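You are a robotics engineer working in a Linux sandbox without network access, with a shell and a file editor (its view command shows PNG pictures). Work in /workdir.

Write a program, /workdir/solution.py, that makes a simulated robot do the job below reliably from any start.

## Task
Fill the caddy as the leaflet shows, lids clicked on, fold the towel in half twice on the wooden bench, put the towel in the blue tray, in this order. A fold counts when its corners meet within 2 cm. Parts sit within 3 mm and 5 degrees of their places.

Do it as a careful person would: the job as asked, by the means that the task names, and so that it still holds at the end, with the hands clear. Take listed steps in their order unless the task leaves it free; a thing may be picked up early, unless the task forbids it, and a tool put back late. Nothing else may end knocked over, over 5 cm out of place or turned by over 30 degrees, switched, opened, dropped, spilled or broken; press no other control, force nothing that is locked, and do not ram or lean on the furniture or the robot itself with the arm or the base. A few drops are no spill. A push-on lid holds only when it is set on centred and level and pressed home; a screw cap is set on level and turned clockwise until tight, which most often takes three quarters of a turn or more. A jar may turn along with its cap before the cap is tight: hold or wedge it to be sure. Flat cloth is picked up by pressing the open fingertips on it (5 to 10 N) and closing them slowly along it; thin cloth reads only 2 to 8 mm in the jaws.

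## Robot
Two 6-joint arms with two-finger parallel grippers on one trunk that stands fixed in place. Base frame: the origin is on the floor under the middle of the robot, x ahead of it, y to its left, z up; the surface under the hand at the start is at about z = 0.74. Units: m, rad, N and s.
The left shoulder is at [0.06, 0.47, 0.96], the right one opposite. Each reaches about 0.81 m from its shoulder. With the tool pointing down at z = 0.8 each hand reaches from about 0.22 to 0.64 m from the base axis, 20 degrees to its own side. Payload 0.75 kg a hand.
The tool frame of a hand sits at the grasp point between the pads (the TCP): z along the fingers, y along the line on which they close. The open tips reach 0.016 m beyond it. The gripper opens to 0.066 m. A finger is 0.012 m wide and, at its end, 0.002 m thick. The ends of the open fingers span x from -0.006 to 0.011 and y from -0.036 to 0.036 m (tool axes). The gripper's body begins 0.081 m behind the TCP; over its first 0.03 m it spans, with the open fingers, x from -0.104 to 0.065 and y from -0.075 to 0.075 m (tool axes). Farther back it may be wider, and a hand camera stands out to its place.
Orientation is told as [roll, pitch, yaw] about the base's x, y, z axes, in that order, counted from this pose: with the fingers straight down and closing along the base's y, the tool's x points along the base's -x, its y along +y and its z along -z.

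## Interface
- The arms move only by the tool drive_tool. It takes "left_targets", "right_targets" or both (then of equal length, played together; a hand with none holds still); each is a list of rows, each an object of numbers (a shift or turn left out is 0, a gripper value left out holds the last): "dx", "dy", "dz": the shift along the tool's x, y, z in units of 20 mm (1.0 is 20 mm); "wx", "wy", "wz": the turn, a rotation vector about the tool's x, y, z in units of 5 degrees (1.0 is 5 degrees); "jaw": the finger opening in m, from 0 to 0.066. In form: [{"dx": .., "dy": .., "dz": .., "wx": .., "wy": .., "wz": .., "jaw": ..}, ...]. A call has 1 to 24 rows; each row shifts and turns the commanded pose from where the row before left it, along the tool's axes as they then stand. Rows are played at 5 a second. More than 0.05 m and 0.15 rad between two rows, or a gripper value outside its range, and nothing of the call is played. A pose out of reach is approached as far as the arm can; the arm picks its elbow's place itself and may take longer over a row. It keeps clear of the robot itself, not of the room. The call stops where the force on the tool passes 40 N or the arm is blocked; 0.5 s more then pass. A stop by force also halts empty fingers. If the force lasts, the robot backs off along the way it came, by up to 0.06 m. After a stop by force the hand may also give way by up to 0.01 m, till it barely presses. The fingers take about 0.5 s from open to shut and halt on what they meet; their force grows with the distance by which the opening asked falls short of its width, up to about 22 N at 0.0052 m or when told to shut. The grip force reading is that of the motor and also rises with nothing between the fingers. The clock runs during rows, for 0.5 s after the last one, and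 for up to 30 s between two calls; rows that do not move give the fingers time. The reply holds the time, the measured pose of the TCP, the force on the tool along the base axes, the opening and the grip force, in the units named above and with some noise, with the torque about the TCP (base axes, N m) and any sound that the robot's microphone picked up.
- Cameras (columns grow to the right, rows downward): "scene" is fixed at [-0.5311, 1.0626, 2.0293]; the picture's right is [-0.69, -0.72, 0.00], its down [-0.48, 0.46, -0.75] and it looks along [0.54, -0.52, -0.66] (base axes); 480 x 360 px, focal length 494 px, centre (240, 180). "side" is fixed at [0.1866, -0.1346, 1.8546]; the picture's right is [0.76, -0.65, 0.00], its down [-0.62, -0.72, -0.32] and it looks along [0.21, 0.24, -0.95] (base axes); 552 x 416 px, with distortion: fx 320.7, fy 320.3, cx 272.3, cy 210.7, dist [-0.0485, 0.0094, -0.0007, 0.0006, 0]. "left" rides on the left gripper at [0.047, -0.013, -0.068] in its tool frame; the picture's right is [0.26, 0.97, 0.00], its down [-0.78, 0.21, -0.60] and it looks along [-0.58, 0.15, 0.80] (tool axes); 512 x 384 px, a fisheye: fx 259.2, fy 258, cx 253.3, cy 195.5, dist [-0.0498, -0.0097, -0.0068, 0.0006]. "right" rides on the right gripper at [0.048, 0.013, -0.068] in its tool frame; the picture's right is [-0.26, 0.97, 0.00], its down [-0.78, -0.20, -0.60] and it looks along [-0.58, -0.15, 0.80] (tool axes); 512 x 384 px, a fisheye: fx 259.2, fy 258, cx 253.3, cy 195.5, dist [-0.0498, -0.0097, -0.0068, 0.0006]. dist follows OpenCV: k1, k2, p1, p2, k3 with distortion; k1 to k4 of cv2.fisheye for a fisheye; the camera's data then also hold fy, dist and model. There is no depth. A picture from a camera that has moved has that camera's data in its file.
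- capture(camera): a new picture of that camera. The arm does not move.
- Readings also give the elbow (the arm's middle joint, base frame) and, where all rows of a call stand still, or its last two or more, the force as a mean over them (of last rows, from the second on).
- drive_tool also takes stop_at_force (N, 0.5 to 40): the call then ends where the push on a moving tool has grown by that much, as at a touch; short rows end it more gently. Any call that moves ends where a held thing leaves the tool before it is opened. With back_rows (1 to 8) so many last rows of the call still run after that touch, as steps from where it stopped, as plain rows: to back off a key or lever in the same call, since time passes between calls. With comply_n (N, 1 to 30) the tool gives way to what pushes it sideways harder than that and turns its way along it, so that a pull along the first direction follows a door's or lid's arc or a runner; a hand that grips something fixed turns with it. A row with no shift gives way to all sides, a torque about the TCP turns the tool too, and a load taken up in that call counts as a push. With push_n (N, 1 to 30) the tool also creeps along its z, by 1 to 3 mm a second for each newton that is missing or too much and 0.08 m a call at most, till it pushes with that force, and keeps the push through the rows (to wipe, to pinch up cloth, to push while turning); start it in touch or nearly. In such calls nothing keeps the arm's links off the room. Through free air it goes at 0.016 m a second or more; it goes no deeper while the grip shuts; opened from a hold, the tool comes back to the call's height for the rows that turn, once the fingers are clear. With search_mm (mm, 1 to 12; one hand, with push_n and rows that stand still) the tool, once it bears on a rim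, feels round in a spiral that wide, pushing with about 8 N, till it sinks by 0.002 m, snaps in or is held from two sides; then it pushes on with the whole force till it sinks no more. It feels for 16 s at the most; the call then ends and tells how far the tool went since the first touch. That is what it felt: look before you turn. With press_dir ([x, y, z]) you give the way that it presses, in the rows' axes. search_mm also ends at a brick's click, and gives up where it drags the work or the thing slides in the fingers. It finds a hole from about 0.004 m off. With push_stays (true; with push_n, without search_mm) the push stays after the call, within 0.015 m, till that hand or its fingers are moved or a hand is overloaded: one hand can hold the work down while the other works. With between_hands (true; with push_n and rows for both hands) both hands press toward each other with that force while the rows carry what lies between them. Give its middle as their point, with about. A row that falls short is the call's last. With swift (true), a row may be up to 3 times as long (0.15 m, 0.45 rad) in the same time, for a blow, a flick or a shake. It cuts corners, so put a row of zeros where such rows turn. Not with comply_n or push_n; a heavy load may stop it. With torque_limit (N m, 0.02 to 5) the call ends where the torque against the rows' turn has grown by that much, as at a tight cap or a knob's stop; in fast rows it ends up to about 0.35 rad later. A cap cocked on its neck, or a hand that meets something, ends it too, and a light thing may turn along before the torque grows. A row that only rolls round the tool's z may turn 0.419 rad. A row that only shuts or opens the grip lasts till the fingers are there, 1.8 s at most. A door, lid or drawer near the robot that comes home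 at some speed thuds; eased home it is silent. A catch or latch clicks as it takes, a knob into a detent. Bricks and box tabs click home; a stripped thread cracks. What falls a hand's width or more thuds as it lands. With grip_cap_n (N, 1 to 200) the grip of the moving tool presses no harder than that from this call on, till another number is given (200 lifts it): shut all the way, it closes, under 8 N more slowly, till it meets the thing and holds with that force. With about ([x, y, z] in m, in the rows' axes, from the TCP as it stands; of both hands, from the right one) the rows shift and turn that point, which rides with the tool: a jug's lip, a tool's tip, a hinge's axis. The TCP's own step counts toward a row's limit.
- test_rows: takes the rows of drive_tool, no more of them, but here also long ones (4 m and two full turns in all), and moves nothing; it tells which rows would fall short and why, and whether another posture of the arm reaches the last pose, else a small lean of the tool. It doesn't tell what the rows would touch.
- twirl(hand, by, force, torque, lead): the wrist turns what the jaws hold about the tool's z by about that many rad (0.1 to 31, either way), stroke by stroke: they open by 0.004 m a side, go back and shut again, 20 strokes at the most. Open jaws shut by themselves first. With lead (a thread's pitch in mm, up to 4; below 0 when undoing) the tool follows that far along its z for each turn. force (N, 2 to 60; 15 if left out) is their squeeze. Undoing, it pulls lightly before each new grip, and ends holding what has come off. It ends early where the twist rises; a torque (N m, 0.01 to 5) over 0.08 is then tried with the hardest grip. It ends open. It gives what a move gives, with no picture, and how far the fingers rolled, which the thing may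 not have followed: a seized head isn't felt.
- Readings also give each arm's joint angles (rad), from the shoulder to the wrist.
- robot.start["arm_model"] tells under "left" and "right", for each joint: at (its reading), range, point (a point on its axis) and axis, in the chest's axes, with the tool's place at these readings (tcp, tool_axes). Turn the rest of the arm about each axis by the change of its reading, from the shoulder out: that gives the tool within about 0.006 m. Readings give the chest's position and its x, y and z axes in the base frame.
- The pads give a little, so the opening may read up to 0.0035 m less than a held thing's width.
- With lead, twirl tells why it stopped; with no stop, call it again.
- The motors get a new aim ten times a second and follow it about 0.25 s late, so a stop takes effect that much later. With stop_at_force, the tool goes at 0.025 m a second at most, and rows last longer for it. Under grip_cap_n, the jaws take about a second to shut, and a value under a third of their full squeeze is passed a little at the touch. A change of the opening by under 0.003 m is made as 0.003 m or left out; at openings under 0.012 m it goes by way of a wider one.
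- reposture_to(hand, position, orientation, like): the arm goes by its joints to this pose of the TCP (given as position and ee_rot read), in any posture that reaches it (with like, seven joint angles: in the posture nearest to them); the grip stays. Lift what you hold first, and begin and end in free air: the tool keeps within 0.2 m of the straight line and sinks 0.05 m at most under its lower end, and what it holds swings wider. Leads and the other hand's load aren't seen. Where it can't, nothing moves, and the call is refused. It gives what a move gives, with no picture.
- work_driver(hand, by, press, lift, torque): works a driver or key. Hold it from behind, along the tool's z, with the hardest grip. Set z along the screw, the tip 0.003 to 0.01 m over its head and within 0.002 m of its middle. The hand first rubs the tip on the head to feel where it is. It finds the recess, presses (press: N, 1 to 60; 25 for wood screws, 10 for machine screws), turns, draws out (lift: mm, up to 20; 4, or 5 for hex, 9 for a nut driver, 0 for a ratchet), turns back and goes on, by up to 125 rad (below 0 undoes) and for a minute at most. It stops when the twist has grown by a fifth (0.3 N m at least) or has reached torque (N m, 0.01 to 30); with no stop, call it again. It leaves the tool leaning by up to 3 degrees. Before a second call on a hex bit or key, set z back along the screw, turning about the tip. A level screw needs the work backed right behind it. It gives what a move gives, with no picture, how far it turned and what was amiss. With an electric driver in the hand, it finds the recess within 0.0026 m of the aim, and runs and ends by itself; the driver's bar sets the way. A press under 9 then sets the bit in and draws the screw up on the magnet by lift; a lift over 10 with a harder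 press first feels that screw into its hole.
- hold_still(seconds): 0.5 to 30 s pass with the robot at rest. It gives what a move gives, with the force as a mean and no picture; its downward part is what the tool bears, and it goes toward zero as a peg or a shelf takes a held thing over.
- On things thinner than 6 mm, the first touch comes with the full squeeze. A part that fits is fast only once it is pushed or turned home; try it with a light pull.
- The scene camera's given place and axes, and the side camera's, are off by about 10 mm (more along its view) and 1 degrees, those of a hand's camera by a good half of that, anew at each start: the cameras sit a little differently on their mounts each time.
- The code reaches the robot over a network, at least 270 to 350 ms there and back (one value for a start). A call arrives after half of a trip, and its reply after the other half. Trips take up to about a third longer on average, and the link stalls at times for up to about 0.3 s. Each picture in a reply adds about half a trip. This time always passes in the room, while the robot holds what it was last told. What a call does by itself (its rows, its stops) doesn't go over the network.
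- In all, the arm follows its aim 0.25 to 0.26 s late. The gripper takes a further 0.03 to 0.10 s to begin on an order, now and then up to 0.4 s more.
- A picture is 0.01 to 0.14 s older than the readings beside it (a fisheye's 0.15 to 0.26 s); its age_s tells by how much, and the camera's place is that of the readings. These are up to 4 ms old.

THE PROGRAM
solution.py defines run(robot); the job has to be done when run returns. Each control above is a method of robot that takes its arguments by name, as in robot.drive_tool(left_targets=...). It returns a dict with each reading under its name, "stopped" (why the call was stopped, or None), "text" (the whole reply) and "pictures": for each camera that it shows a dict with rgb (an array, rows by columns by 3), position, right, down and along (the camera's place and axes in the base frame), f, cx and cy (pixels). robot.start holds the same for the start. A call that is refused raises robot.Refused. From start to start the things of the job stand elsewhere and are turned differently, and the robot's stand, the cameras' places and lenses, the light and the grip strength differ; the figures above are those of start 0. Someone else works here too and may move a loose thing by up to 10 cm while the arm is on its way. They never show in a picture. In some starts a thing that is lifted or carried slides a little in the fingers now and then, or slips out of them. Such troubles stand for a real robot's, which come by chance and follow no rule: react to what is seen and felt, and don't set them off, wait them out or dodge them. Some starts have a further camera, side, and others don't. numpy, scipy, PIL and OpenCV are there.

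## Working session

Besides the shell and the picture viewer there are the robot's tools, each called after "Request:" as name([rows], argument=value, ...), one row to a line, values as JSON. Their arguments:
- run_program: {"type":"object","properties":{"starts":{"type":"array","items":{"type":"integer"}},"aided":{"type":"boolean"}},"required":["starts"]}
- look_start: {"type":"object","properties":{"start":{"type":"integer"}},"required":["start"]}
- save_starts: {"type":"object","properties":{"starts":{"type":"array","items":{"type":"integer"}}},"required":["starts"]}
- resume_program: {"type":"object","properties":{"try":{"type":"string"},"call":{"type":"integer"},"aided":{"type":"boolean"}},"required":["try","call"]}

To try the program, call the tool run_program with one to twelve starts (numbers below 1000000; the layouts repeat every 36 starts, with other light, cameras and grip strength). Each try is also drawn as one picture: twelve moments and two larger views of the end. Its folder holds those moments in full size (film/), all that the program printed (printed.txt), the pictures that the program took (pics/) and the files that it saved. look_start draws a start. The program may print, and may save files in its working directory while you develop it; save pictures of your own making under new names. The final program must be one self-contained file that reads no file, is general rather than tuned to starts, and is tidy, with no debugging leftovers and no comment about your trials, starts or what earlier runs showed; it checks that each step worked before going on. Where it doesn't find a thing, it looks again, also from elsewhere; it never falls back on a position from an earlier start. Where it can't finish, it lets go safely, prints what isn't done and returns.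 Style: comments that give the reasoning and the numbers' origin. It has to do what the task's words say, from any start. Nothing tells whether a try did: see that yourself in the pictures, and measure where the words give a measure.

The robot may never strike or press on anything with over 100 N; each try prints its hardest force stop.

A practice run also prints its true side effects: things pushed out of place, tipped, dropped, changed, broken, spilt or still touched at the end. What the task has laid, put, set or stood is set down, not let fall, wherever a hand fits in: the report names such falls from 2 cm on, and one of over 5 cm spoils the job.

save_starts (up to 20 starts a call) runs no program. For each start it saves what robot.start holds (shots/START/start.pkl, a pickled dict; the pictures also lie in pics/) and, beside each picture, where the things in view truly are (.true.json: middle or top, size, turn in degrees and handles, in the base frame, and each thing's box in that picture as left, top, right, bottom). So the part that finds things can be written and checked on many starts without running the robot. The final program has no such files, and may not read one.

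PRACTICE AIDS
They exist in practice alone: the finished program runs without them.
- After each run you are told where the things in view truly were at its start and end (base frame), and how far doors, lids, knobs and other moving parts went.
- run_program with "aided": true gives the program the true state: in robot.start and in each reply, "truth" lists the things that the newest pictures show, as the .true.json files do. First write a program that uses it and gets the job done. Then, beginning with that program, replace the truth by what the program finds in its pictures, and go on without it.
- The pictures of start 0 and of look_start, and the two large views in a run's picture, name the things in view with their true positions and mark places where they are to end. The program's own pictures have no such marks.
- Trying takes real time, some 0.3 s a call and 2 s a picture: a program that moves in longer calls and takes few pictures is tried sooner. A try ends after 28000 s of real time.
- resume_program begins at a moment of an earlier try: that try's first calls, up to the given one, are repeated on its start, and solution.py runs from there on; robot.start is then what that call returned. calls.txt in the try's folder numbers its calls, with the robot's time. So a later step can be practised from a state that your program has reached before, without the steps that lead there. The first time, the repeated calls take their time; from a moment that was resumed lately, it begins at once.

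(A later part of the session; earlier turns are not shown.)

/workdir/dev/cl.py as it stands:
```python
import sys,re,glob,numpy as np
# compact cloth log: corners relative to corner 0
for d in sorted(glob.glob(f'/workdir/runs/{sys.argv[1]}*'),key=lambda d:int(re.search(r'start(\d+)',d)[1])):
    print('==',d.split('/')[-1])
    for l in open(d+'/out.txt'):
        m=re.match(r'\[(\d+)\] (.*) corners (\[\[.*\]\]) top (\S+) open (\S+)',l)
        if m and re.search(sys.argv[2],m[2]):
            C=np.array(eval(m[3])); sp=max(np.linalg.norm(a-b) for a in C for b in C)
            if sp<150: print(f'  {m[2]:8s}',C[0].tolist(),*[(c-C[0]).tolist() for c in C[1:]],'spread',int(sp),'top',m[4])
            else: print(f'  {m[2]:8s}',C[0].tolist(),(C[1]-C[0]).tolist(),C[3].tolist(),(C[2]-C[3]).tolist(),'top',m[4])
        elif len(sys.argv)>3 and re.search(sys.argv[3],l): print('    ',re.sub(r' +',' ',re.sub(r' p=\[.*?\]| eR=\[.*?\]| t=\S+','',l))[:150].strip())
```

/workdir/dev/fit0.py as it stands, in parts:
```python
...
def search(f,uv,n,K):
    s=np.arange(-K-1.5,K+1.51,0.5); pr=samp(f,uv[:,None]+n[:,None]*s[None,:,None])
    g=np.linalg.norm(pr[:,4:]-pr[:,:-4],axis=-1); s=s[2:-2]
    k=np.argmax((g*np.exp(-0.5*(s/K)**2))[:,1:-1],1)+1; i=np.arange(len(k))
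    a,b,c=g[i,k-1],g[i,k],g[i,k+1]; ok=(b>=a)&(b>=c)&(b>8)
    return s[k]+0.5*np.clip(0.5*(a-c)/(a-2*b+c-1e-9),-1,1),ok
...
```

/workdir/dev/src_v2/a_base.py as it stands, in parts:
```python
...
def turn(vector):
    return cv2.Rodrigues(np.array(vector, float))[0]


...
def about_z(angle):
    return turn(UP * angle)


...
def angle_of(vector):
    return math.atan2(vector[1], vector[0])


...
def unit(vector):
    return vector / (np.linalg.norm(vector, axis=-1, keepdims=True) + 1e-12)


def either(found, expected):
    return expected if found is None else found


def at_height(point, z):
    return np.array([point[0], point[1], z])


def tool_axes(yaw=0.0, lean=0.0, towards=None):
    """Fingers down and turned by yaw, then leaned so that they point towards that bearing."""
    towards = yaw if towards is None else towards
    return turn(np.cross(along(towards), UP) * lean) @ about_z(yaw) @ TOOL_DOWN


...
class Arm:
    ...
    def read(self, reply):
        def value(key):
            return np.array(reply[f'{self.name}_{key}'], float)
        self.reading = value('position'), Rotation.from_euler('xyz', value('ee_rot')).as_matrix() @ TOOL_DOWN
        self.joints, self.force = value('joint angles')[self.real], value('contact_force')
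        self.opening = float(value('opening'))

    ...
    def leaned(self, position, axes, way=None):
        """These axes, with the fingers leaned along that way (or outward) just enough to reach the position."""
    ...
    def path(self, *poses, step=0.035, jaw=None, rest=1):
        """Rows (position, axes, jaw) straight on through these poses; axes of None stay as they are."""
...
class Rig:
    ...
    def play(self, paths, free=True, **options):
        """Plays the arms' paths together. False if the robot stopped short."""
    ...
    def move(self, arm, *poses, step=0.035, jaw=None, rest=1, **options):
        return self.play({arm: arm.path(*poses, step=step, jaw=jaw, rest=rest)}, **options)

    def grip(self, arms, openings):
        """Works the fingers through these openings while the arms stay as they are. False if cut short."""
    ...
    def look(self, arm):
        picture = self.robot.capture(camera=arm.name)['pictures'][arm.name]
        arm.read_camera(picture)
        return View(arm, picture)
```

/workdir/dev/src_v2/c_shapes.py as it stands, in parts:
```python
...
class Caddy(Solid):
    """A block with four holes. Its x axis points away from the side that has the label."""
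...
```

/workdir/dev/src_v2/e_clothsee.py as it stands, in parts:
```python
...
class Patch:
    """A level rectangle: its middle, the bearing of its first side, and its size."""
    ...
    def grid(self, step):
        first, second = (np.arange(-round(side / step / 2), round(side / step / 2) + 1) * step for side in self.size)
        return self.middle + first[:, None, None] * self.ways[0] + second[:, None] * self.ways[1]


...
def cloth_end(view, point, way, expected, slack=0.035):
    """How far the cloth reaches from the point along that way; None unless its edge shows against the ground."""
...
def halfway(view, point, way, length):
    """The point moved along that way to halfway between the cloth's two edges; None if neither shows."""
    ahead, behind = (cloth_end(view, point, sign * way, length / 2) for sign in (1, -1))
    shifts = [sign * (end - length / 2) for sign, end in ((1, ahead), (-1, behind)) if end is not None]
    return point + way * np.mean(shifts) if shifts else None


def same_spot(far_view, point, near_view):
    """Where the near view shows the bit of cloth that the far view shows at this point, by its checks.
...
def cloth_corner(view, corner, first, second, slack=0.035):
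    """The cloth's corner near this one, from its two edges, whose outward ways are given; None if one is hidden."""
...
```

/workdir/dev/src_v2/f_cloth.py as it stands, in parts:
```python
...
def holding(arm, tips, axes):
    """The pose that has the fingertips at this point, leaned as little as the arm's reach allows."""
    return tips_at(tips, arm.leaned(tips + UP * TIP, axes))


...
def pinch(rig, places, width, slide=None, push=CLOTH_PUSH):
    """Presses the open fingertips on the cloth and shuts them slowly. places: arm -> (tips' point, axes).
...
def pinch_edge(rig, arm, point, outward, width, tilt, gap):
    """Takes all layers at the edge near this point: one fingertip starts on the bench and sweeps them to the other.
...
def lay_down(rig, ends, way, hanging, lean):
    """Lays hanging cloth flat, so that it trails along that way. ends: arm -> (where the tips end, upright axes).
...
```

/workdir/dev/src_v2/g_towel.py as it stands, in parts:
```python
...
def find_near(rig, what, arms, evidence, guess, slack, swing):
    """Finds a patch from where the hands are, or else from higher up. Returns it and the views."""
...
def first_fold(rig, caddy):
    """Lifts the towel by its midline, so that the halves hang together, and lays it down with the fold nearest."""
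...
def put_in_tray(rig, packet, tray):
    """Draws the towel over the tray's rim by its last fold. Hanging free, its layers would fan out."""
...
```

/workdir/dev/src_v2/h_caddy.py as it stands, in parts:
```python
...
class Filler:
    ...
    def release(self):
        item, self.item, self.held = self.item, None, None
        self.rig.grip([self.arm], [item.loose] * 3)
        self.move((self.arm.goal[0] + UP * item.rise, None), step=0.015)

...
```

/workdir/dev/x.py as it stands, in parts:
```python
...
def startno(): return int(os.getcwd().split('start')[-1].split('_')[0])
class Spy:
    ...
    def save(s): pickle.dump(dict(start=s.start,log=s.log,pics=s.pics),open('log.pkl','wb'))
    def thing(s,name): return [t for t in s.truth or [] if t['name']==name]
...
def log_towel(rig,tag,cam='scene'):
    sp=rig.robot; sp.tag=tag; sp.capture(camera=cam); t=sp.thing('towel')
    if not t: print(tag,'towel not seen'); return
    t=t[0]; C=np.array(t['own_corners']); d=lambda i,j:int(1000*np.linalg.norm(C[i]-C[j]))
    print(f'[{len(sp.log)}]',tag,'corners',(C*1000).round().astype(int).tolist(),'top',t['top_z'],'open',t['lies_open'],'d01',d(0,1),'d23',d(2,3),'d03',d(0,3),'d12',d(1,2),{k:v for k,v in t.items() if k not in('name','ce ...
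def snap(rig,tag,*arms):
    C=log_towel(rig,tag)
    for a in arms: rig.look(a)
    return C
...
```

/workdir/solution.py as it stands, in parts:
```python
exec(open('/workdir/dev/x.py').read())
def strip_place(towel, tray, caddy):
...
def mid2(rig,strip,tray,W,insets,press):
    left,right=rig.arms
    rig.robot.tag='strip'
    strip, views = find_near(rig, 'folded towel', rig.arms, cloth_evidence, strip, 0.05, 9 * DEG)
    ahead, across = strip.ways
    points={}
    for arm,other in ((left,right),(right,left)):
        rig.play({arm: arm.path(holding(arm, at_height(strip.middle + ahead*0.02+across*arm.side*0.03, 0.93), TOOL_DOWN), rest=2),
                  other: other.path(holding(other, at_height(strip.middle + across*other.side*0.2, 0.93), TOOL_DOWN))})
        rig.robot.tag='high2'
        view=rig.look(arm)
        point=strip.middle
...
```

```bash
cd /workdir; cat > dev/sol_one.py <<'EOF'
exec(open('/workdir/dev/x.py').read())
def strip_place(towel, tray, caddy):
    right = tray.grid(0.01)[..., 1].max() + 0.015 + TOWEL[1] / 2
    return np.array([0.305, right, BENCH_Z])
def mid2(rig,strip,tray,W,inset,hang):
    left,right=rig.arms
    rig.robot.tag='strip'
    strip, views = find_near(rig, 'folded towel', rig.arms, cloth_evidence, strip, 0.05, 9 * DEG)
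    ahead, across = strip.ways
    rig.play({right: right.path(holding(right, at_height(strip.middle - ahead*0.02, 0.93), TOOL_DOWN), rest=2),
              left: left.path((np.array([0.33,0.33,0.97]), TOOL_DOWN))})
    rig.robot.tag='high2'
    view=rig.look(right); point=strip.middle
    print('ends',[cloth_end(view,point,s*across,.23) for s in(1,-1)],[cloth_end(view,point,s*ahead,.08) for s in(1,-1)])
    point=either(halfway(view,point,across,STRIP[1]),point); point=either(halfway(view,point,ahead,STRIP[0]),point)
    point=point+ahead*(STRIP[0]/2-inset)
    axes=right.leaned(at_height(point,BENCH_Z+TIP),tool_axes(strip.bearing),ahead)
    rig.move(right,holding(right,at_height(point,0.815),axes),jaw=W,rest=2)
    rig.robot.tag='low2'
    point=either(same_spot(view,point,rig.look(right)),point)
    C=np.array(rig.robot.thing('towel')[0]['own_corners']) if rig.robot.thing('towel') else None
    print('point',point,'lean',math.acos(-axes[2,2])/DEG,'from hem/middle',None if C is None else ((point-C.mean(0))*1000).round(1))
    ok=pinch(rig,{right:(point,axes)},W)
    print('two jaw',right.opening); snap(rig,'held')
    if not ok: return
    end=np.array([point[0],tray.grid(0.01)[..., 1].max()+0.06,BENCH_Z])
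    rig.move(right,holding(right,at_height(point,0.74+hang+0.03),axes),step=0.012,rest=4)
    snap(rig,'up',left)
    lay_down(rig,{right:(end,tool_axes(0.0))},np.array([0,1.,0]),hang,25*DEG)
    rig.move(right,holding(right,at_height(end+[-0.04,0.09,0],0.92),TOOL_DOWN),jaw=OPEN,rest=2)
    snap(rig,'fold 2',right)
    return Patch(np.array([strip.middle[0],end[1]+0.095,0.744]),0,PACKET)
def run(robot):
    global PACKET_PINCH,PACKET_TILT
    sp=Spy(robot); rig=Rig(sp); n=startno()
    t=[t for t in robot.start['truth'] if 'caddy' in t['name']]
    caddy=Caddy(at_height(t[0]['centre'],.74),about_z((t[0]['yaw']+90)*DEG)) if t else Caddy([0.35,0.4,.74])
    W=0.044; inset=[0.080,0.062][n%2]; hang=0.225; print('VAR',W,inset,hang)
    PACKET_PINCH,PACKET_TILT=0.038,-3
    try:
        strip,tray=first_fold(rig,caddy); packet=mid2(rig,strip,tray,W,inset,hang)
        if packet: put_in_tray(rig,packet,tray)
    finally: sp.save()
EOF
cp dev/sol_one.py solution.py
```

```text
(no output)
```

Request:
run_program(starts=[92,93,94,95,96,97], aided=true)

```text
start 92: the program ran to its end; ended at 151 s after 80 calls; force stops 0; side effects: none; picture: runs/046_start92/film.png
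truly, at the start (base frame, m): topping caddy middle [0.31, 0.367, 0.755], turned -93.0 degrees; syrup bottle middle [0.711, 0.476, 0.799], turned -128.0 degrees; oil bottle middle [0.535, 0.418, 0.799], turned -57.0 degrees; sugar shaker middle [0.457, 0.418, 0.772], turned 120.0 degrees; cocoa shaker middle [0.474, 0.574, 0.772], turned -156.0 degrees; bottle lid middle [0.327, 0.472, 0.757], turned -164.0 degrees; bottle lid middle [0.683, 0.373, 0.757], turned -113.0 degrees; shaker lid middle [0.566, 0.345, 0.747], turned -146.0 degrees; shaker lid middle [0.639, 0.529, 0.747], turned 55.0 degrees; towel middle [0.442, 0.048, 0.741], its own corners [[0.27, -0.181, 0.741], [0.587, -0.193, 0.741], [0.607, 0.268, 0.741], [0.291, 0.281, 0.743]], 100% lying open; wooden bench top [0.56, 0.05, 0.74], turned -90.0 degrees; blue tray top [0.415, -0.315, 0.745], turned -90.0 degrees; blue tray middle [0.415, -0.315, 0.755], turned -90.0 degrees
truly, at the end (base frame, m): topping caddy middle [0.31, 0.367, 0.755], turned -93.0 degrees; syrup bottle middle [0.711, 0.476, 0.799], turned -128.0 degrees; oil bottle middle [0.535, 0.418, 0.799], turned -57.0 degrees; sugar shaker middle [0.457, 0.418, 0.772], turned 120.0 degrees; cocoa shaker middle [0.474, 0.574, 0.772], turned -156.0 degrees; bottle lid middle [0.327, 0.472, 0.757], turned -164.0 degrees; bottle lid middle [0.683, 0.373, 0.757], turned -113.0 degrees; shaker lid middle [0.566, 0.345, 0.747], turned -146.0 degrees; shaker lid middle [0.639, 0.529, 0.747], turned 55.0 degrees; towel middle [0.374, -0.332, 0.753], its own corners [[0.443, -0.212, 0.753], [0.449, -0.223, 0.746], [0.429, -0.219, 0.751], [0.404, -0.219, 0.749]], 24% lying open; wooden bench top [0.56, 0.05, 0.74], turned -90.0 degrees;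 blue tray top [0.415, -0.315, 0.745], turned -90.0 degrees; blue tray middle [0.415, -0.315, 0.755], turned -90.0 degrees

start 93: the program ran to its end; ended at 147 s after 80 calls; force stops 0; side effects: none; picture: runs/046_start93/film.png
truly, at the start (base frame, m): topping caddy middle [0.328, 0.406, 0.755], turned -91.0 degrees; syrup bottle middle [0.544, 0.368, 0.799], turned -47.0 degrees; oil bottle middle [0.639, 0.46, 0.799], turned 159.0 degrees; sugar shaker middle [0.55, 0.467, 0.772], turned 106.0 degrees; cocoa shaker middle [0.402, 0.57, 0.772], turned 111.0 degrees; bottle lid middle [0.44, 0.466, 0.757], turned -128.0 degrees; bottle lid middle [0.281, 0.536, 0.757], turned -169.0 degrees; shaker lid middle [0.443, 0.333, 0.747], turned 66.0 degrees; shaker lid middle [0.735, 0.345, 0.747], turned 89.0 degrees; towel middle [0.452, 0.054, 0.741], its own corners [[0.286, -0.179, 0.741], [0.604, -0.183, 0.741], [0.611, 0.279, 0.741], [0.294, 0.282, 0.743]], 100% lying open; wooden bench top [0.56, 0.05, 0.74], turned -90.0 degrees; blue tray top [0.415, -0.315, 0.745], turned -90.0 degrees; blue tray middle [0.415, -0.315, 0.755], turned -90.0 degrees
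truly, at the end (base frame, m): topping caddy middle [0.328, 0.406, 0.755], turned -91.0 degrees; syrup bottle middle [0.544, 0.368, 0.799], turned -47.0 degrees; oil bottle middle [0.639, 0.46, 0.799], turned 159.0 degrees; sugar shaker middle [0.55, 0.467, 0.772], turned 106.0 degrees; cocoa shaker middle [0.402, 0.57, 0.772], turned 111.0 degrees; bottle lid middle [0.44, 0.466, 0.757], turned -128.0 degrees; bottle lid middle [0.281, 0.536, 0.757], turned -169.0 degrees; shaker lid middle [0.443, 0.333, 0.747], turned 66.0 degrees; shaker lid middle [0.735, 0.345, 0.747], turned 89.0 degrees; towel middle [0.381, -0.324, 0.752], its own corners [[0.474, -0.221, 0.746], [0.476, -0.228, 0.746], [0.451, -0.219, 0.749], [0.434, -0.219, 0.749]], 25% lying open; wooden bench top [0.56, 0.05, 0.74], turned -90.0 degrees; blue tray top [0.415, -0.315, 0.745], turned -90.0 degrees; blue tray middle [0.415, -0.315, 0.755], turned -90.0 degrees

start 94: the program ran to its end; ended at 155 s after 80 calls; force stops 0; side effects: none; picture: runs/046_start94/film.png
truly, at the start (base frame, m): topping caddy middle [0.393, 0.335, 0.755], turned -90.0 degrees; syrup bottle middle [0.577, 0.313, 0.799], turned 71.0 degrees; oil bottle middle [0.533, 0.416, 0.799], turned -102.0 degrees; sugar shaker middle [0.674, 0.29, 0.772], turned -31.0 degrees; cocoa shaker middle [0.591, 0.566, 0.772], turned 3.0 degrees; bottle lid middle [0.664, 0.438, 0.757], turned 148.0 degrees; bottle lid middle [0.5, 0.282, 0.757], turned -155.0 degrees; shaker lid middle [0.436, 0.478, 0.747], turned -43.0 degrees; shaker lid middle [0.329, 0.489, 0.747], turned 170.0 degrees; towel middle [0.547, 0.004, 0.741], its own corners [[0.371, -0.221, 0.741], [0.688, -0.239, 0.741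], [0.717, 0.22, 0.741], [0.401, 0.239, 0.743]], 100% lying open; wooden bench top [0.61, 0.0, 0.74], turned -90.0 degrees; blue tray top [0.465, -0.365, 0.745], turned -90.0 degrees; blue tray middle [0.465, -0.365, 0.755], turned -90.0 degrees
truly, at the end (base frame, m): topping caddy middle [0.393, 0.335, 0.755], turned -90.0 degrees; syrup bottle middle [0.577, 0.313, 0.799], turned 71.0 degrees; oil bottle middle [0.533, 0.416, 0.799], turned -102.0 degrees; sugar shaker middle [0.674, 0.29, 0.772], turned -31.0 degrees; cocoa shaker middle [0.591, 0.566, 0.772], turned 3.0 degrees; bottle lid middle [0.664, 0.438, 0.757], turned 148.0 degrees; bottle lid middle [0.5, 0.282, 0.757], turned -155.0 degrees; shaker lid middle [0.436, 0.478, 0.747], turned -43.0 degrees; shaker lid middle [0.329, 0.489, 0.747], turned 170.0 degrees; towel middle [0.426, -0.337, 0.76], its own corners [[0.313, -0.202, 0.744], [0.452, -0.249, 0.746], [0.47, -0.257, 0.746], [0.438, -0.219, 0.778]], 28% lying open; wooden bench top [0.61, 0.0, 0.74], turned -90.0 degrees; blue tray top [0.47, -0.321, 0.745], turned -92.0 degrees; blue tray middle [0.47, -0.321, 0.755], turned -92.0 degrees

start 95: the program crashed; ended at 139 s after 75 calls; force stops 0; side effects: none; picture: runs/046_start95/film.png
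truly, at the start (base frame, m): topping caddy middle [0.337, 0.391, 0.755], turned -115.0 degrees; syrup bottle middle [0.501, 0.315, 0.799], turned 178.0 degrees; oil bottle middle [0.544, 0.429, 0.799], turned 169.0 degrees; sugar shaker middle [0.476, 0.516, 0.772], turned -165.0 degrees; cocoa shaker middle [0.68, 0.481, 0.772], turned 81.0 degrees; bottle lid middle [0.615, 0.453, 0.757], turned 131.0 degrees; bottle lid middle [0.361, 0.568, 0.757], turned 73.0 degrees; shaker lid middle [0.422, 0.59, 0.747], turned -1.0 degrees; shaker lid middle [0.645, 0.374, 0.747], turned -52.0 degrees; towel middle [0.477, 0.062, 0.741], its own corners [[0.305, -0.166, 0.741], [0.622, -0.179, 0.741], [0.642, 0.281, 0.741], [0.327, 0.295, 0.743]], 100% lying open; wooden bench top [0.56, 0.05, 0.74], turned -90.0 degrees; blue tray top [0.415, -0.315, 0.745], turned -90.0 degrees; blue tray middle [0.415, -0.315, 0.755], turned -90.0 degrees
truly, at the end (base frame, m): topping caddy middle [0.337, 0.391, 0.755], turned -115.0 degrees; syrup bottle middle [0.501, 0.315, 0.799], turned 178.0 degrees; oil bottle middle [0.544, 0.429, 0.799], turned 169.0 degrees; sugar shaker middle [0.476, 0.516, 0.772], turned -165.0 degrees; cocoa shaker middle [0.68, 0.481, 0.772], turned 81.0 degrees; bottle lid middle [0.615, 0.453, 0.757], turned 131.0 degrees; bottle lid middle [0.361, 0.568, 0.757], turned 73.0 degrees; shaker lid middle [0.422, 0.59, 0.747], turned -1.0 degrees; shaker lid middle [0.645, 0.374, 0.747], turned -52.0 degrees; towel middle [0.357, -0.026, 0.753], its own corners [[0.377, -0.019, 0.741], [0.41, 0.004, 0.741], [0.44, 0.051, 0.75], [0.284, 0.124, 0.741]], 29% lying open; wooden bench top [0.56, 0.05, 0.74], turned -90.0 degrees; blue tray top [0.415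, -0.315, 0.745], turned -90.0 degrees; blue tray middle [0.415, -0.315, 0.755], turned -90.0 degrees; topping set leaflet middle [0.659, 0.066, 0.873], turned -65.0 degrees
Traceback (most recent call last):
  File "solution.py", line 42, in run
    if packet: put_in_tray(rig,packet,tray)
               ~~~~~~~~~~~^^^^^^^^^^^^^^^^^
  File "/workdir/src/g_towel.py", line 175, in put_in_tray
    raise Trouble('the folded towel cannot be picked up')
<run_path>.Trouble: the folded towel cannot be picked up

start 96: the program ran to its end; ended at 142 s after 80 calls; force stops 0; side effects: none; picture: runs/046_start96/film.png
truly, at the start (base frame, m): topping caddy middle [0.322, 0.382, 0.755], turned -76.0 degrees; syrup bottle middle [0.412, 0.57, 0.799], turned -17.0 degrees; oil bottle middle [0.551, 0.331, 0.799], turned -62.0 degrees; sugar shaker middle [0.69, 0.475, 0.772], turned -8.0 degrees; cocoa shaker middle [0.598, 0.421, 0.772], turned 142.0 degrees; bottle lid middle [0.703, 0.409, 0.757], turned 116.0 degrees; bottle lid middle [0.53, 0.427, 0.757], turned 87.0 degrees; shaker lid middle [0.622, 0.587, 0.747], turned 4.0 degrees; shaker lid middle [0.678, 0.307, 0.747], turned 139.0 degrees; towel middle [0.452, 0.054, 0.741], its own corners [[0.286, -0.179, 0.741], [0.604, -0.183, 0.741], [0.611, 0.279, 0.741], [0.294, 0.282, 0.743]], 100% lying open; wooden bench top [0.56, 0.05, 0.74], turned -90.0 degrees; blue tray top [0.415, -0.315, 0.745], turned -90.0 degrees; blue tray middle [0.415, -0.315, 0.755], turned -90.0 degrees; topping set leaflet middle [0.786, 0.04, 0.873], turned -82.0 degrees
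truly, at the end (base frame, m): topping caddy middle [0.322, 0.382, 0.755], turned -76.0 degrees; syrup bottle middle [0.412, 0.57, 0.799], turned -17.0 degrees; oil bottle middle [0.551, 0.331, 0.799], turned -62.0 degrees; sugar shaker middle [0.69, 0.475, 0.772], turned -8.0 degrees; cocoa shaker middle [0.598, 0.421, 0.772], turned 142.0 degrees; bottle lid middle [0.703, 0.409, 0.757], turned 116.0 degrees; bottle lid middle [0.53, 0.427, 0.757], turned 87.0 degrees; shaker lid middle [0.622, 0.587, 0.747], turned 4.0 degrees; shaker lid middle [0.678, 0.307, 0.747], turned 139.0 degrees; towel middle [0.389, -0.328, 0.753], its own corners [[0.47, -0.218, 0.747], [0.479, -0.226, 0.747], [0.455, -0.22, 0.752], [0.448, -0.221, 0.749]], 25% lying open; wooden bench top [0.56, 0.05, 0.74], turned -90.0 degrees; blue tray top [0.415, -0.315, 0.745], turned -90.0 degrees; blue tray middle [0.415, -0.315, 0.755], turned -90.0 degrees

start 97: the program ran to its end; ended at 144 s after 80 calls; force stops 0; side effects: none; picture: runs/046_start97/film.png
truly, at the start (base frame, m): topping caddy middle [0.358, 0.368, 0.755], turned -86.0 degrees; syrup bottle middle [0.743, 0.449, 0.799], turned -123.0 degrees; oil bottle middle [0.589, 0.397, 0.799], turned -176.0 degrees; sugar shaker middle [0.635, 0.474, 0.772], turned 48.0 degrees; cocoa shaker middle [0.34, 0.549, 0.772], turned 158.0 degrees; bottle lid middle [0.564, 0.576, 0.757], turned -1.0 degrees; bottle lid middle [0.473, 0.363, 0.757], turned -87.0 degrees; shaker lid middle [0.493, 0.545, 0.747], turned -47.0 degrees; shaker lid middle [0.667, 0.552, 0.747], turned 90.0 degrees; towel middle [0.474, 0.071, 0.741], its own corners [[0.303, -0.157, 0.741], [0.619, -0.17, 0.741],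 [0.64, 0.291, 0.741], [0.325, 0.298, 0.754]], 100% lying open; wooden bench top [0.56, 0.05, 0.74], turned -90.0 degrees; blue tray top [0.415, -0.315, 0.745], turned -90.0 degrees; blue tray middle [0.415, -0.315, 0.755], turned -90.0 degrees; topping set leaflet middle [0.751, 0.081, 0.873], turned -98.0 degrees
truly, at the end (base frame, m): topping caddy middle [0.358, 0.368, 0.755], turned -86.0 degrees; syrup bottle middle [0.743, 0.449, 0.799], turned -123.0 degrees; oil bottle middle [0.589, 0.397, 0.799], turned -176.0 degrees; sugar shaker middle [0.635, 0.474, 0.772], turned 48.0 degrees; cocoa shaker middle [0.34, 0.549, 0.772], turned 158.0 degrees; bottle lid middle [0.564, 0.576, 0.757], turned -1.0 degrees; bottle lid middle [0.473, 0.363, 0.757], turned -87.0 degrees; shaker lid middle [0.493, 0.545, 0.747], turned -47.0 degrees; shaker lid middle [0.667, 0.552, 0.747], turned 90.0 degrees; towel middle [0.381, -0.329, 0.754], its own corners [[0.465, -0.224, 0.748], [0.463, -0.225, 0.746], [0.446, -0.219, 0.751], [0.362, -0.23, 0.753]], 24% lying open; wooden bench top [0.56, 0.05, 0.74], turned -90.0 degrees; blue tray top [0.415, -0.315, 0.745], turned -90.0 degrees; blue tray middle [0.415, -0.315, 0.755], turned -90.0 degrees
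```

```bash
cd /workdir; python dev/cl.py 046 "fold 1|held|up|laid|fold 2|in tray" "VAR|jaw [0-9]|point|STOP"
```

```text
== 046_start92
     VAR 0.044 0.08 0.225
  laid     [439, -202, 741] [5, 5, 0] [438, 258, 741] [2, 6, 1] top 0.772
  fold 1   [439, -205, 741] [7, 5, 0] [436, 256, 741] [1, 5, 1] top 0.756
     point [0.3675 0.0414 0.742 ] lean 7.000000000000025 from hem/middle [-72. 13.4 0.7]
     two jaw 0.0041
  held     [437, -189, 741] [6, 5, 1] [434, 236, 741] [0, 5, 1] top 0.784
  up       [437, 21, 773] [-5, -20, 5] [5, 26, 11] [-17, 33, 7] spread 54 top 1.009
  laid     [423, 60, 741] [-1, -18, 0] [-12, -2, 2] [-40, -3, 0] spread 41 top 0.777
  fold 2   [423, 60, 741] [-1, -18, 0] [-12, -2, 2] [-40, -3, 1] spread 41 top 0.773
     four jaw 0.0029 trail 0.2
  held     [423, 57, 741] [-1, -17, 0] [-10, -6, 3] [-39, -5, 1] spread 39 top 0.794
  in tray  [443, -212, 753] [6, -11, -7] [-14, -7, -2] [-39, -7, -4] spread 45 top 0.797
== 046_start93
     VAR 0.044 0.062 0.225
  laid     [433, -192, 741] [8, 5, 0] [444, 269, 741] [1, 6, 1] top 0.775
  fold 1   [433, -192, 741] [8, 6, 0] [444, 269, 741] [0, 6, 1] top 0.756
     point [0.3916 0.0421 0.742 ] lean 17.000000000000007 from hem/middle [-48.9 0.6 0.7]
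     two jaw 0.0044
  held     [442, -170, 741] [8, 6, 0] [449, 244, 741] [0, 7, 1] top 0.789
  up       [485, 44, 785] [-19, -33, 4] [-11, 22, 4] [-33, 16, -2] spread 55 top 1.01
  laid     [454, 69, 741] [8, -29, 0] [-22, 2, 2] [-42, 3, 1] spread 59 top 0.773
  fold 2   [454, 69, 741] [8, -29, 0] [-22, 2, 2] [-42, 3, 1] spread 59 top 0.769
     four jaw 0.0041 trail 0.20600000000000007
  held     [454, 68, 741] [8, -28, 0] [-22, 2, 2] [-42, 2, 1] spread 58 top 0.777
  in tray  [474, -221, 746] [2, -7, 0] [-23, 2, 3] [-40, 2, 3] spread 43 top 0.788
== 046_start94
     VAR 0.044 0.08 0.225
  laid     [437, -249, 741] [9, 4, 0] [439, 212, 741] [4, 4, 2] top 0.774
  fold 1   [437, -249, 741] [9, 3, 0] [439, 211, 741] [4, 5, 2] top 0.756
     point [ 0.3715 -0.0098 0.742 ] lean 0.0 from hem/middle [-69.8 7.2 0.5]
     two jaw 0.002
  held     [431, -239, 741] [13, 21, 0] [438, 202, 741] [16, -13, 0] top 0.781
  up       [326, -83, 741] [55, 41, 36] [407, 52, 741] [22, -89, 41] top 1.01
  laid     [333, -45, 741] [57, 10, 0] [97, 36, 0] [72, 110, 0] spread 131 top 0.796
  fold 2   [333, -45, 741] [57, 10, 0] [98, 37, 0] [72, 110, 0] spread 131 top 0.795
     four jaw 0.0025 trail 0.21950000000000003
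  held     [333, -45, 741] [59, 12, 1] [94, 28, 0] [47, 115, 0] spread 124 top 0.787
  in tray  [313, -202, 744] [139, -47, 2] [438, -219, 778] [32, -38, -32] top 0.796
== 046_start95
     VAR 0.044 0.062 0.225
  laid     [425, -199, 742] [8, 11, 0] [441, 262, 741] [-1, 4, 2] top 0.771
  fold 1   [424, -198, 742] [8, 11, 0] [441, 262, 741] [-1, 5, 1] top 0.756
     point [0.3875 0.039 0.742 ] lean 19.999999999999993 from hem/middle [-46.8 3. 0.2]
     two jaw 0.0022
  held     [424, -192, 742] [15, 20, -1] [442, 252, 741] [7, -9, 2] top 0.778
  up       [357, -87, 742] [94, 113, 38] [373, 138, 741] [79, -91, 42] top 1.008
  laid     [377, -19, 741] [33, 22, 0] [284, 124, 741] [155, -73, 10] top 0.782
  fold 2   [377, -19, 741] [33, 23, 0] [284, 124, 741] [156, -73, 9] top 0.781
== 046_start96
     VAR 0.044 0.08 0.225
  laid     [421, -193, 741] [9, 4, 0] [439, 267, 741] [1, 5, 1] top 0.773
  fold 1   [421, -193, 741] [9, 4, 0] [439, 267, 741] [1, 5, 1] top 0.756
     point [0.3684 0.037 0.742 ] lean 15.999999999999993 from hem/middle [-64.1 -2.2 0.7]
     two jaw 0.0041
  held     [425, -172, 741] [9, 5, 0] [439, 248, 741] [1, 5, 1] top 0.781
  up       [447, 25, 785] [-8, -16, 6] [3, 34, 10] [-5, 29, 10] spread 51 top 1.019
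  laid     [415, 62, 741] [14, -21, 1] [-19, 7, 1] [-27, 4, 0] spread 48 top 0.777
  fold 2   [415, 62, 741] [14, -21, 1] [-18, 7, 1] [-26, 5, 0] spread 47 top 0.775
     four jaw 0.0041 trail 0.20700000000000005
  held     [418, 68, 741] [15, -22, 1] [-18, 5, 3] [-25, 3, 1] spread 47 top 0.776
  in tray  [470, -218, 747] [9, -8, 0] [-15, -2, 5] [-22, -3, 2] spread 31 top 0.793
== 046_start97
     VAR 0.044 0.062 0.225
  laid     [429, -199, 741] [7, 4, 0] [440, 262, 741] [1, 4, 1] top 0.773
  fold 1   [428, -199, 741] [8, 4, 0] [440, 261, 741] [1, 5, 1] top 0.756
     point [0.3894 0.0395 0.742 ] lean 18.999999999999993 from hem/middle [-46.9 6.2 0.7]
     two jaw 0.0029
  held     [438, -176, 741] [8, 5, 0] [445, 239, 741] [1, 4, 1] top 0.785
  up       [484, 21, 797] [-7, -24, 5] [-12, 33, -2] [-95, 7, -20] spread 97 top 1.021
  laid     [463, 44, 741] [-8, -16, 0] [-27, 16, 0] [-96, 10, 5] spread 96 top 0.776
  fold 2   [463, 44, 741] [-8, -16, 0] [-27, 16, 0] [-95, 10, 5] spread 95 top 0.776
     four jaw 0.0036 trail 0.20900000000000007
  held     [464, 49, 741] [-7, -18, 0] [-25, 12, 1] [-94, 5, 5] spread 94 top 0.78
  in tray  [465, -224, 748] [-2, -1, -2] [-19, 5, 3] [-103, -6, 5] spread 103 top 0.789
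```

```bash
cd /workdir; cat dev/var.py; for r in 032 034 036 039 040 044; do echo "## $r"; for d in $(ls -d runs/${r}_* | sort -t t -k3 -n); do echo -n "${d##*start}: "; grep -h -E "VAR|two jaw" $d/out.txt | head -3 | cut -c1-90 | tr '\n' ' '; python - $d <<'EOF'
import sys,re,numpy as np
o=''
for l in open(sys.argv[1]+'/out.txt'):
    m=re.match(r'\[(\d+)\] (fold 2) corners (\[\[.*\]\]) top',l)
    if m: C=np.array(eval(m[3])); o=str([(c-C[3])[:2].tolist() for c in C[:3]])
print(o)
EOF
done; done
```

```text
def vary(n):
    global PACKET_PINCH,PACKET_TILT,HEM_INSET
    PACKET_PINCH,PACKET_TILT=[(0.055,-3),(0.038,-3),(0.055,-8)][n%3]
    HEM_INSET=[0.070,0.096][n%2]
    print('VAR',PACKET_PINCH,PACKET_TILT,HEM_INSET)
## 032
4: 
5: 
6: 
11: 
18: 
21: 
27: 
30: 
32: 
34: 
## 034
25: two jaw 0.0044 [[-8, 2], [3, 4], [3, 6]]
27: 
34: two jaw 0.0069 [[-6, -2], [0, 9], [1, 6]]
## 036
3: two jaw 0.0039 [[-10, 4], [5, 11], [1, 7]]
7: two jaw 0.0048 [[-8, 3], [2, 5], [0, 5]]
8: two jaw 0.0041 [[-3, 2], [6, 13], [2, 6]]
12: two jaw 0.0042 [[-10, 5], [1, 9], [2, 6]]
14: two jaw 0.0036 [[-16, 1], [0, 13], [-1, 7]]
19: two jaw 0.0075 [[-11, 1], [-2, 10], [-1, 7]]
27: two jaw 0.0043 [[-3, -3], [6, 1], [3, 5]]
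31: two jaw 0.0038 [[-6, 2], [3, 7], [3, 5]]
## 039
36: VAR 0.066 {'left': 0.032, 'right': 0.02} two jaw 0.0043 [[-4, -4], [4, -3], [0, 5]]
37: VAR 0.044 {'left': 0.032, 'right': 0.02} two jaw 0.0043 [[-4, 1], [7, 2], [2, 5]]
38: VAR 0.066 {'left': 0.032, 'right': 0.02} two jaw 0.0057 [[0, -5], [6, -5], [1, 6]]
39: VAR 0.044 {'left': 0.032, 'right': 0.02} two jaw 0.0036 [[-8, -2], [-6, 20], [3, 4]]
40: VAR 0.066 {'left': 0.032, 'right': 0.02} two jaw 0.0049 [[-1, -1], [4, 0], [3, 4]]
41: VAR 0.044 {'left': 0.032, 'right': 0.02} two jaw 0.0064 [[2, -6], [10, -1], [2, 4]]
42: VAR 0.066 {'left': 0.032, 'right': 0.02} two jaw 0.0041 [[-4, 4], [3, 4], [4, 5]]
43: VAR 0.044 {'left': 0.032, 'right': 0.02} two jaw 0.0033 [[-7, -5], [1, 16], [2, 5]]
44: VAR 0.066 {'left': 0.032, 'right': 0.02} two jaw 0.0036 [[-6, -2], [0, 16], [1, 5]]
45: VAR 0.044 {'left': 0.032, 'right': 0.02} two jaw 0.003 [[0, -11], [6, 12], [5, 2]]
46: VAR 0.066 {'left': 0.032, 'right': 0.02} two jaw 0.0038 [[-17, 8], [-15, 36], [2, 5]]
47: VAR 0.044 {'left': 0.032, 'right': 0.02} two jaw 0.0041 [[-5, 8], [3, 8], [0, 6]]
## 040
48: VAR 0.055 -3 0.07 two jaw 0.0061 [[-2, -2], [5, 1], [2, 4]]
49: VAR 0.038 -3 0.096 two jaw 0.0035 [[-11, -44], [-16, 7], [2, 4]]
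50: VAR 0.055 -8 0.07 two jaw 0.0042 [[-5, 25], [-9, 51], [3, 1]]
51: VAR 0.055 -3 0.096 two jaw 0.0029 [[-1, -2], [6, 13], [4, 2]]
52: VAR 0.038 -3 0.07 two jaw 0.0049 [[-1, 2], [5, 2], [0, 6]]
53: VAR 0.055 -8 0.096 two jaw 0.0032 [[-5, -5], [2, 12], [1, 4]]
54: VAR 0.055 -3 0.07 two jaw 0.0043 [[-6, -11], [2, 0], [2, 5]]
55: VAR 0.038 -3 0.096 two jaw 0.0034 [[3, 4], [9, 13], [1, 4]]
56: VAR 0.055 -8 0.07 two jaw 0.0074 [[0, -4], [2, 6], [3, 5]]
57: VAR 0.055 -3 0.096 two jaw 0.0032 [[-5, -5], [1, 13], [2, 5]]
58: VAR 0.038 -3 0.07 two jaw 0.0043 [[-3, -4], [5, 1], [4, 4]]
59: VAR 0.055 -8 0.096 two jaw 0.003 [[-25, 11], [-10, 20], [0, 0]]
## 044
76: 
77: 
78: 
79: 
80: 
81: 
82: 
83: 
```

```bash
cd /workdir; cat > dev/ep.py <<'EOF'
import sys,re,glob,numpy as np
for r in sys.argv[1:]:
  for d in sorted(glob.glob(f'/workdir/runs/{r}*'),key=lambda d:int(re.search(r'start(\d+)',d)[1])):
    S={}; T=[]; jaw=''
    for l in open(d+'/out.txt'):
        m=re.match(r'\[(\d+)\] (.*) corners (\[\[.*\]\]) top (\S+)',l)
        if m: S.setdefault(m[2],[]).append((np.array(eval(m[3])),float(m[4])))
        m=re.match(r'\[\d+\] t=\S+ (touch|shut) r p=\[(.*?)\] e=\[(.*?)\] eR=\[(.*?)\] F=\[(.*?)\]',l)
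        if m and 'fold 1' in S and 'held' not in S: T.append([np.array(m[i].split(),float) for i in (2,3,4,5)])
        if 'two jaw' in l: jaw=l.split()[2]
    if 'fold 2' not in S: continue
    a=S['fold 1'][0][0]; h=S['held'][0][0]; ld=S['laid'][1][0]; f=S['fold 2'][0][0]
    t,s=T[-2:]
    print(d.split('start')[-1],jaw,'held c0',(h-a)[0],'c1',(h-a)[1],'c3',(h-a)[3][1],'| dz',round((s[0][2]-t[0][2])*1000,1),'dy',round((s[0][1]-t[0][1])*1000,1),'roll',t[2][0],s[2][0],'F',t[3][2],s[3][1:],'| laid',ld[0]-ld[3],ld[1]-ld[3],'end',(f[0]-f[3])[:2],(f[1]-f[3])[:2])
EOF
python dev/ep.py 036 039 040 | sed 's/  */ /g;s/\[ /[/g'
```

```text
3 0.0039 held c0 [-25 19 13] c1 [-23 10 14] c3 -4 | dz 0.4 dy 24.1 roll 0.3 -0.2 F 6.0 [-9. 14.2] | laid [-22 -67 9] [-11 -67 7] end [-10 4] [5 11]
7 0.0048 held c0 [-25 17 15] c1 [-18 15 16] c3 -5 | dz 0.6 dy 20.4 roll 0.2 -0.4 F 7.7 [-8.8 15.3] | laid [-19 -69 7] [-8 -69 13] end [-8 3] [2 5]
8 0.0041 held c0 [-22 15 15] c1 [-20 6 19] c3 -3 | dz 0.5 dy 22.7 roll 0.2 -0.2 F 14.9 [-6.8 17.8] | laid [-6 -63 13] [3 -64 15] end [-3 2] [6 13]
12 0.0042 held c0 [-22 20 19] c1 [-20 13 25] c3 -3 | dz 0.7 dy 22.1 roll 0.3 0.1 F 9.0 [-7.7 14.9] | laid [-19 -66 11] [-10 -67 13] end [-10 5] [1 9]
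14 0.0036 held c0 [-15 10 25] c1 [-34 10 15] c3 -5 | dz -0.3 dy 19.5 roll 0.2 -0.2 F 9.9 [-8. 13.7] | laid [-41 -84 14] [-25 -86 11] end [-16 1] [0 13]
19 0.0075 held c0 [-19 14 17] c1 [-17 6 17] c3 -4 | dz 1.2 dy 21.6 roll 0.2 -0.2 F 15.7 [-7.9 14.5] | laid [-14 -66 7] [-7 -65 8] end [-11 1] [-2 10]
27 0.0043 held c0 [-20 20 18] c1 [-15 18 24] c3 -5 | dz 0.9 dy 23.1 roll 0.2 -0.5 F 10.3 [-7.9 15.6] | laid [-15 -74 10] [-4 -72 9] end [-3 -3] [6 1]
31 0.0038 held c0 [-18 19 13] c1 [-15 11 23] c3 -1 | dz 0.6 dy 24.3 roll 0.2 0.2 F 10.3 [-8.6 16.1] | laid [-14 -65 7] [-8 -64 7] end [-6 2] [3 7]
36 0.0043 held c0 [-24 14 15] c1 [-14 12 21] c3 -7 | dz 0.9 dy 21.3 roll 0.4 -0.1 F 10.6 [-8.2 15.4] | laid [-12 -73 7] [-4 -72 11] end [-4 -4] [4 -3]
37 0.0043 held c0 [-16 16 13] c1 [-15 10 20] c3 -4 | dz 0.5 dy 22.5 roll 0.2 -0.3 F 10.6 [-7.8 15.7] | laid [-14 -70 7] [-5 -69 8] end [-4 1] [7 2]
38 0.0057 held c0 [-14 14 17] c1 [-11 9 21] c3 -2 | dz 0.4 dy 21.8 roll 0.2 -0.0 F 11.9 [-8.6 14.5] | laid [-10 -76 9] [-5 -76 10] end [0 -5] [6 -5]
39 0.0036 held c0 [-26 19 20] c1 [-30 14 27] c3 -3 | dz 0.4 dy 22.4 roll -0.0 -0.4 F 7.6 [-9. 14.2] | laid [-13 -67 14] [-2 -49 18] end [-8 -2] [-6 20]
40 0.0049 held c0 [-20 17 16] c1 [-15 14 19] c3 -2 | dz 0.8 dy 21.5 roll 0.2 -0.2 F 9.6 [-8.3 15.3] | laid [-12 -74 8] [-6 -75 13] end [-1 -1] [4 0]
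41 0.0064 held c0 [-20 17 20] c1 [-16 13 24] c3 -1 | dz 0.5 dy 22.6 roll 0.1 -0.4 F 7.1 [-8.5 16.4] | laid [-7 -73 14] [-1 -74 18] end [2 -6] [10 -1]
42 0.0041 held c0 [-19 17 17] c1 [-18 11 19] c3 -7 | dz 0.7 dy 20.9 roll 0.3 -0.2 F 7.8 [-9.9 11.9] | laid [-12 -66 7] [-3 -64 7] end [-4 4] [3 4]
43 0.0033 held c0 [-22 21 20] c1 [-21 14 19] c3 -8 | dz 0.6 dy 20.7 roll 0.4 -0.1 F 6.6 [-7.8 12.9] | laid [-19 -69 7] [-18 -77 7] end [-7 -5] [1 16]
44 0.0036 held c0 [-32 15 21] c1 [-37 11 24] c3 -7 | dz 0.3 dy 23.4 roll 0.4 -0.3 F 7.9 [-6.1 11.7] | laid [-12 -65 14] [-2 -54 20] end [-6 -2] [0 16]
45 0.003 held c0 [-23 13 20] c1 [-26 9 20] c3 -6 | dz 0.5 dy 21.5 roll 0.2 -0.3 F 6.7 [-8.9 12.1] | laid [-12 -78 7] [-20 -85 7] end [0 -11] [6 12]
46 0.0038 held c0 [-33 16 18] c1 [-33 10 25] c3 -6 | dz 0.6 dy 22.7 roll 0.3 0.1 F 7.2 [-8.5 14.2] | laid [-14 -55 11] [-14 -58 12] end [-17 8] [-15 36]
47 0.0041 held c0 [-19 14 13] c1 [-17 6 20] c3 -8 | dz 1.0 dy 21.1 roll 0.6 -0.1 F 15.0 [-8.6 16.1] | laid [-13 -61 7] [-5 -59 7] end [-5 8] [3 8]
48 0.0061 held c0 [-24 16 13] c1 [-21 11 21] c3 -5 | dz 0.5 dy 20.7 roll -0.2 -0.5 F 8.9 [-9. 16.5] | laid [-12 -67 9] [-5 -69 15] end [-2 -2] [5 1]
49 0.0035 held c0 [-32 7 3] c1 [-35 5 6] c3 -7 | dz 0.6 dy 20.6 roll 0.1 -0.5 F 8.2 [-8.8 13.4] | laid [-11 -72 10] [-7 -49 5] end [-11 -44] [-16 7]
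50 0.0042 held c0 [-23 26 17] c1 [-25 17 28] c3 -6 | dz 0.7 dy 18.9 roll 0.3 -0.1 F 5.5 [-7.7 13.9] | laid [-13 -63 12] [-10 -69 14] end [-5 25] [-9 51]
51 0.0029 held c0 [-26 10 0] c1 [-30 10 3] c3 -2 | dz 0.5 dy 21.8 roll -0.1 -0.1 F 7.7 [-7.6 11. ] | laid [-32 -94 6] [-33 -94 7] end [-1 -2] [6 13]
52 0.0049 held c0 [-25 14 16] c1 [-16 13 23] c3 -5 | dz 0.8 dy 20.1 roll 0.3 -0.4 F 8.5 [-8.7 16.1] | laid [-9 -68 12] [-2 -67 18] end [-1 2] [5 2]
53 0.0032 held c0 [-32 8 0] c1 [-36 6 4] c3 -6 | dz 0.7 dy 20.5 roll 0.2 -0.4 F 6.5 [-7.5 14.8] | laid [-30 -94 6] [-27 -92 8] end [-5 -5] [2 12]
54 0.0043 held c0 [-19 16 10] c1 [-19 15 39] c3 -3 | dz 0.7 dy 20.7 roll 0.1 -0.6 F 12.0 [-8.7 16.3] | laid [-25 -82 6] [-13 -69 48] end [-6 -11] [2 0]
55 0.0034 held c0 [-26 4 0] c1 [-32 4 1] c3 -4 | dz 0.9 dy 20.8 roll 0.4 -0.4 F 16.4 [-9. 15.7] | laid [-45 -103 5] [-57 -107 4] end [3 4] [9 13]
56 0.0074 held c0 [-20 18 16] c1 [-20 9 22] c3 -5 | dz 0.9 dy 20.4 roll 0.5 -0.2 F 6.1 [-8.2 13. ] | laid [-3 -71 15] [1 -72 17] end [0 -4] [2 6]
57 0.0032 held c0 [-24 6 0] c1 [-27 6 1] c3 -4 | dz 0.6 dy 22.1 roll 0.2 -0.2 F 9.2 [-8.2 14.2] | laid [-31 -95 6] [-28 -92 8] end [-5 -5] [1 13]
58 0.0043 held c0 [-10 30 17] c1 [-12 23 30] c3 -4 | dz 0.6 dy 19.7 roll -0.0 -0.5 F 9.0 [-8.2 14.4] | laid [-7 -65 10] [-1 -70 19] end [-3 -4] [5 1]
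59 0.003 held c0 [-30 8 1] c1 [-29 7 4] c3 -2 | dz 0.8 dy 23.2 roll 0.2 0.2 F 10.0 [-8.4 16.3] | laid [-40 -94 5] [-41 -99 5] end [-25 11] [-10 20]
```

```bash
cd /workdir; cat > dev/sol_rel.py <<'EOF'
exec(open('/workdir/dev/x.py').read())
def flip(rig, strip, tray, inset, W, release):
    left, right = rig.arms
    gap = 0.004
    rig.robot.tag='strip'
    strip, views = find_near(rig, 'folded towel', rig.arms, cloth_evidence, strip, 0.05, 9 * DEG)
    ahead, across = strip.ways
    corners = {arm: strip.middle + ahead * STRIP[0] / 2 + across * arm.side * STRIP[1] / 2 for arm in rig.arms}
    corners = {arm: either(cloth_corner(views[arm], corner, ahead, across * arm.side), corner) for arm, corner in corners.items()}
    across = unit(corners[left] - corners[right]); ahead = np.cross(across, UP)
    rig.move(left, (np.array([corners[left][0] - 0.12, 0.22, 0.95]), tool_axes(-30 * DEG)))
    edge = pinch_edge(rig, right, corners[right] - ahead * inset, -across, W, EDGE_TILT * DEG, gap)
    print('two jaw',right.opening)
    axes = tool_axes(angle_of(ahead))
    def tips(point, z, lean=0): return holding(right, at_height(point, z), turn(np.cross(across,UP)*lean*DEG)@axes)
    held = edge + across * (W - gap)
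    drawn = max(0.0, corners[left][1] - (tray.middle[1] + TRAY[1] / 2 + PACKET[1] + 0.04))
    snap(rig,'held',right)
    rig.move(right, (at_height(held - across * 0.04, 0.80), axes), (at_height(held - across * (drawn - 0.12), 0.985), axes), step=0.012, rest=2)
    snap(rig,'up')
    corner = corners[left] - across * drawn
    rig.move(left, holding(left, at_height(corner - ahead * 0.10 + across * 0.05, 0.90), tool_axes(-30 * DEG)), rest=2)
    rig.robot.tag='static'
    corner = either(cloth_corner(rig.look(left), corner, ahead, across, 0.06), corner)
    rig.move(left, (np.array([0.33, 0.30, 0.98]), tool_axes(-30 * DEG)))
    offset = ahead * (inset - 0.004) + across * (W - OVERSHOOT)
    rig.move(right, tips(corner - offset - across * 0.20, 0.95), tips(corner - offset - across * 0.12, 0.90), step=0.012, rest=2)
    corner = either(cloth_corner(rig.look(right), corner, ahead, across, 0.02), corner)
    end = corner - offset
    release(rig,tips,end,corner,ahead,across)
    packet = Patch(corner - across * PACKET[1] / 2 - ahead * PACKET[0] / 2, angle_of(ahead), PACKET)
    rig.move(right, (right.goal[0] + UP * 0.06, None), tips(packet.middle - ahead * 0.04, 0.93), jaw=0.03, rest=0)
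    rig.move(right, right.goal, jaw=OPEN, rest=2)
    snap(rig,'fold 2',right)
    return packet
def watch(rig,corner,ahead,across):
    left=rig.left; ax=tool_axes(-115*DEG,22*DEG); p=corner+ahead*0.045+across*0.075
    rig.move(left,holding(left,at_height(p+across*0.04,0.93),ax),holding(left,at_height(p,0.775),ax),rest=2)
def old(rig,tips,end,corner,ahead,across):
    left,right=rig.arms
    rig.move(right, tips(end - across * 0.04, 0.82), step=0.012, rest=2)
    watch(rig,corner,ahead,across); snap(rig,'r0',left)
    rig.move(right, tips(end, 0.758), step=0.012, rest=2); snap(rig,'r1',left)
    rig.grip([right], [0.01, 0.02, 0.03, 0.03]); snap(rig,'r2',left)
    for i,d in enumerate((0.02,0.04,0.06)):
        rig.move(right, tips(end + across * d, 0.754), step=0.01, rest=0); snap(rig,f'r{3+i}',left)
    rig.move(left,(left.goal[0]+[0,0.05,0.18],None))
def run(robot):
    sp=Spy(robot); rig=Rig(sp); n=startno()
    t=[t for t in robot.start['truth'] if 'caddy' in t['name']]
    caddy=Caddy(at_height(t[0]['centre'],.74),about_z((t[0]['yaw']+90)*DEG)) if t else Caddy([0.35,0.4,.74])
    inset=[0.065,0.085][n%2]; print('VAR',inset)
    try:
        strip,tray=first_fold(rig,caddy); packet=flip(rig,strip,tray,inset,0.055,old)
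    finally: sp.save()
EOF
cp dev/sol_rel.py solution.py
```

```text
(no output)
```

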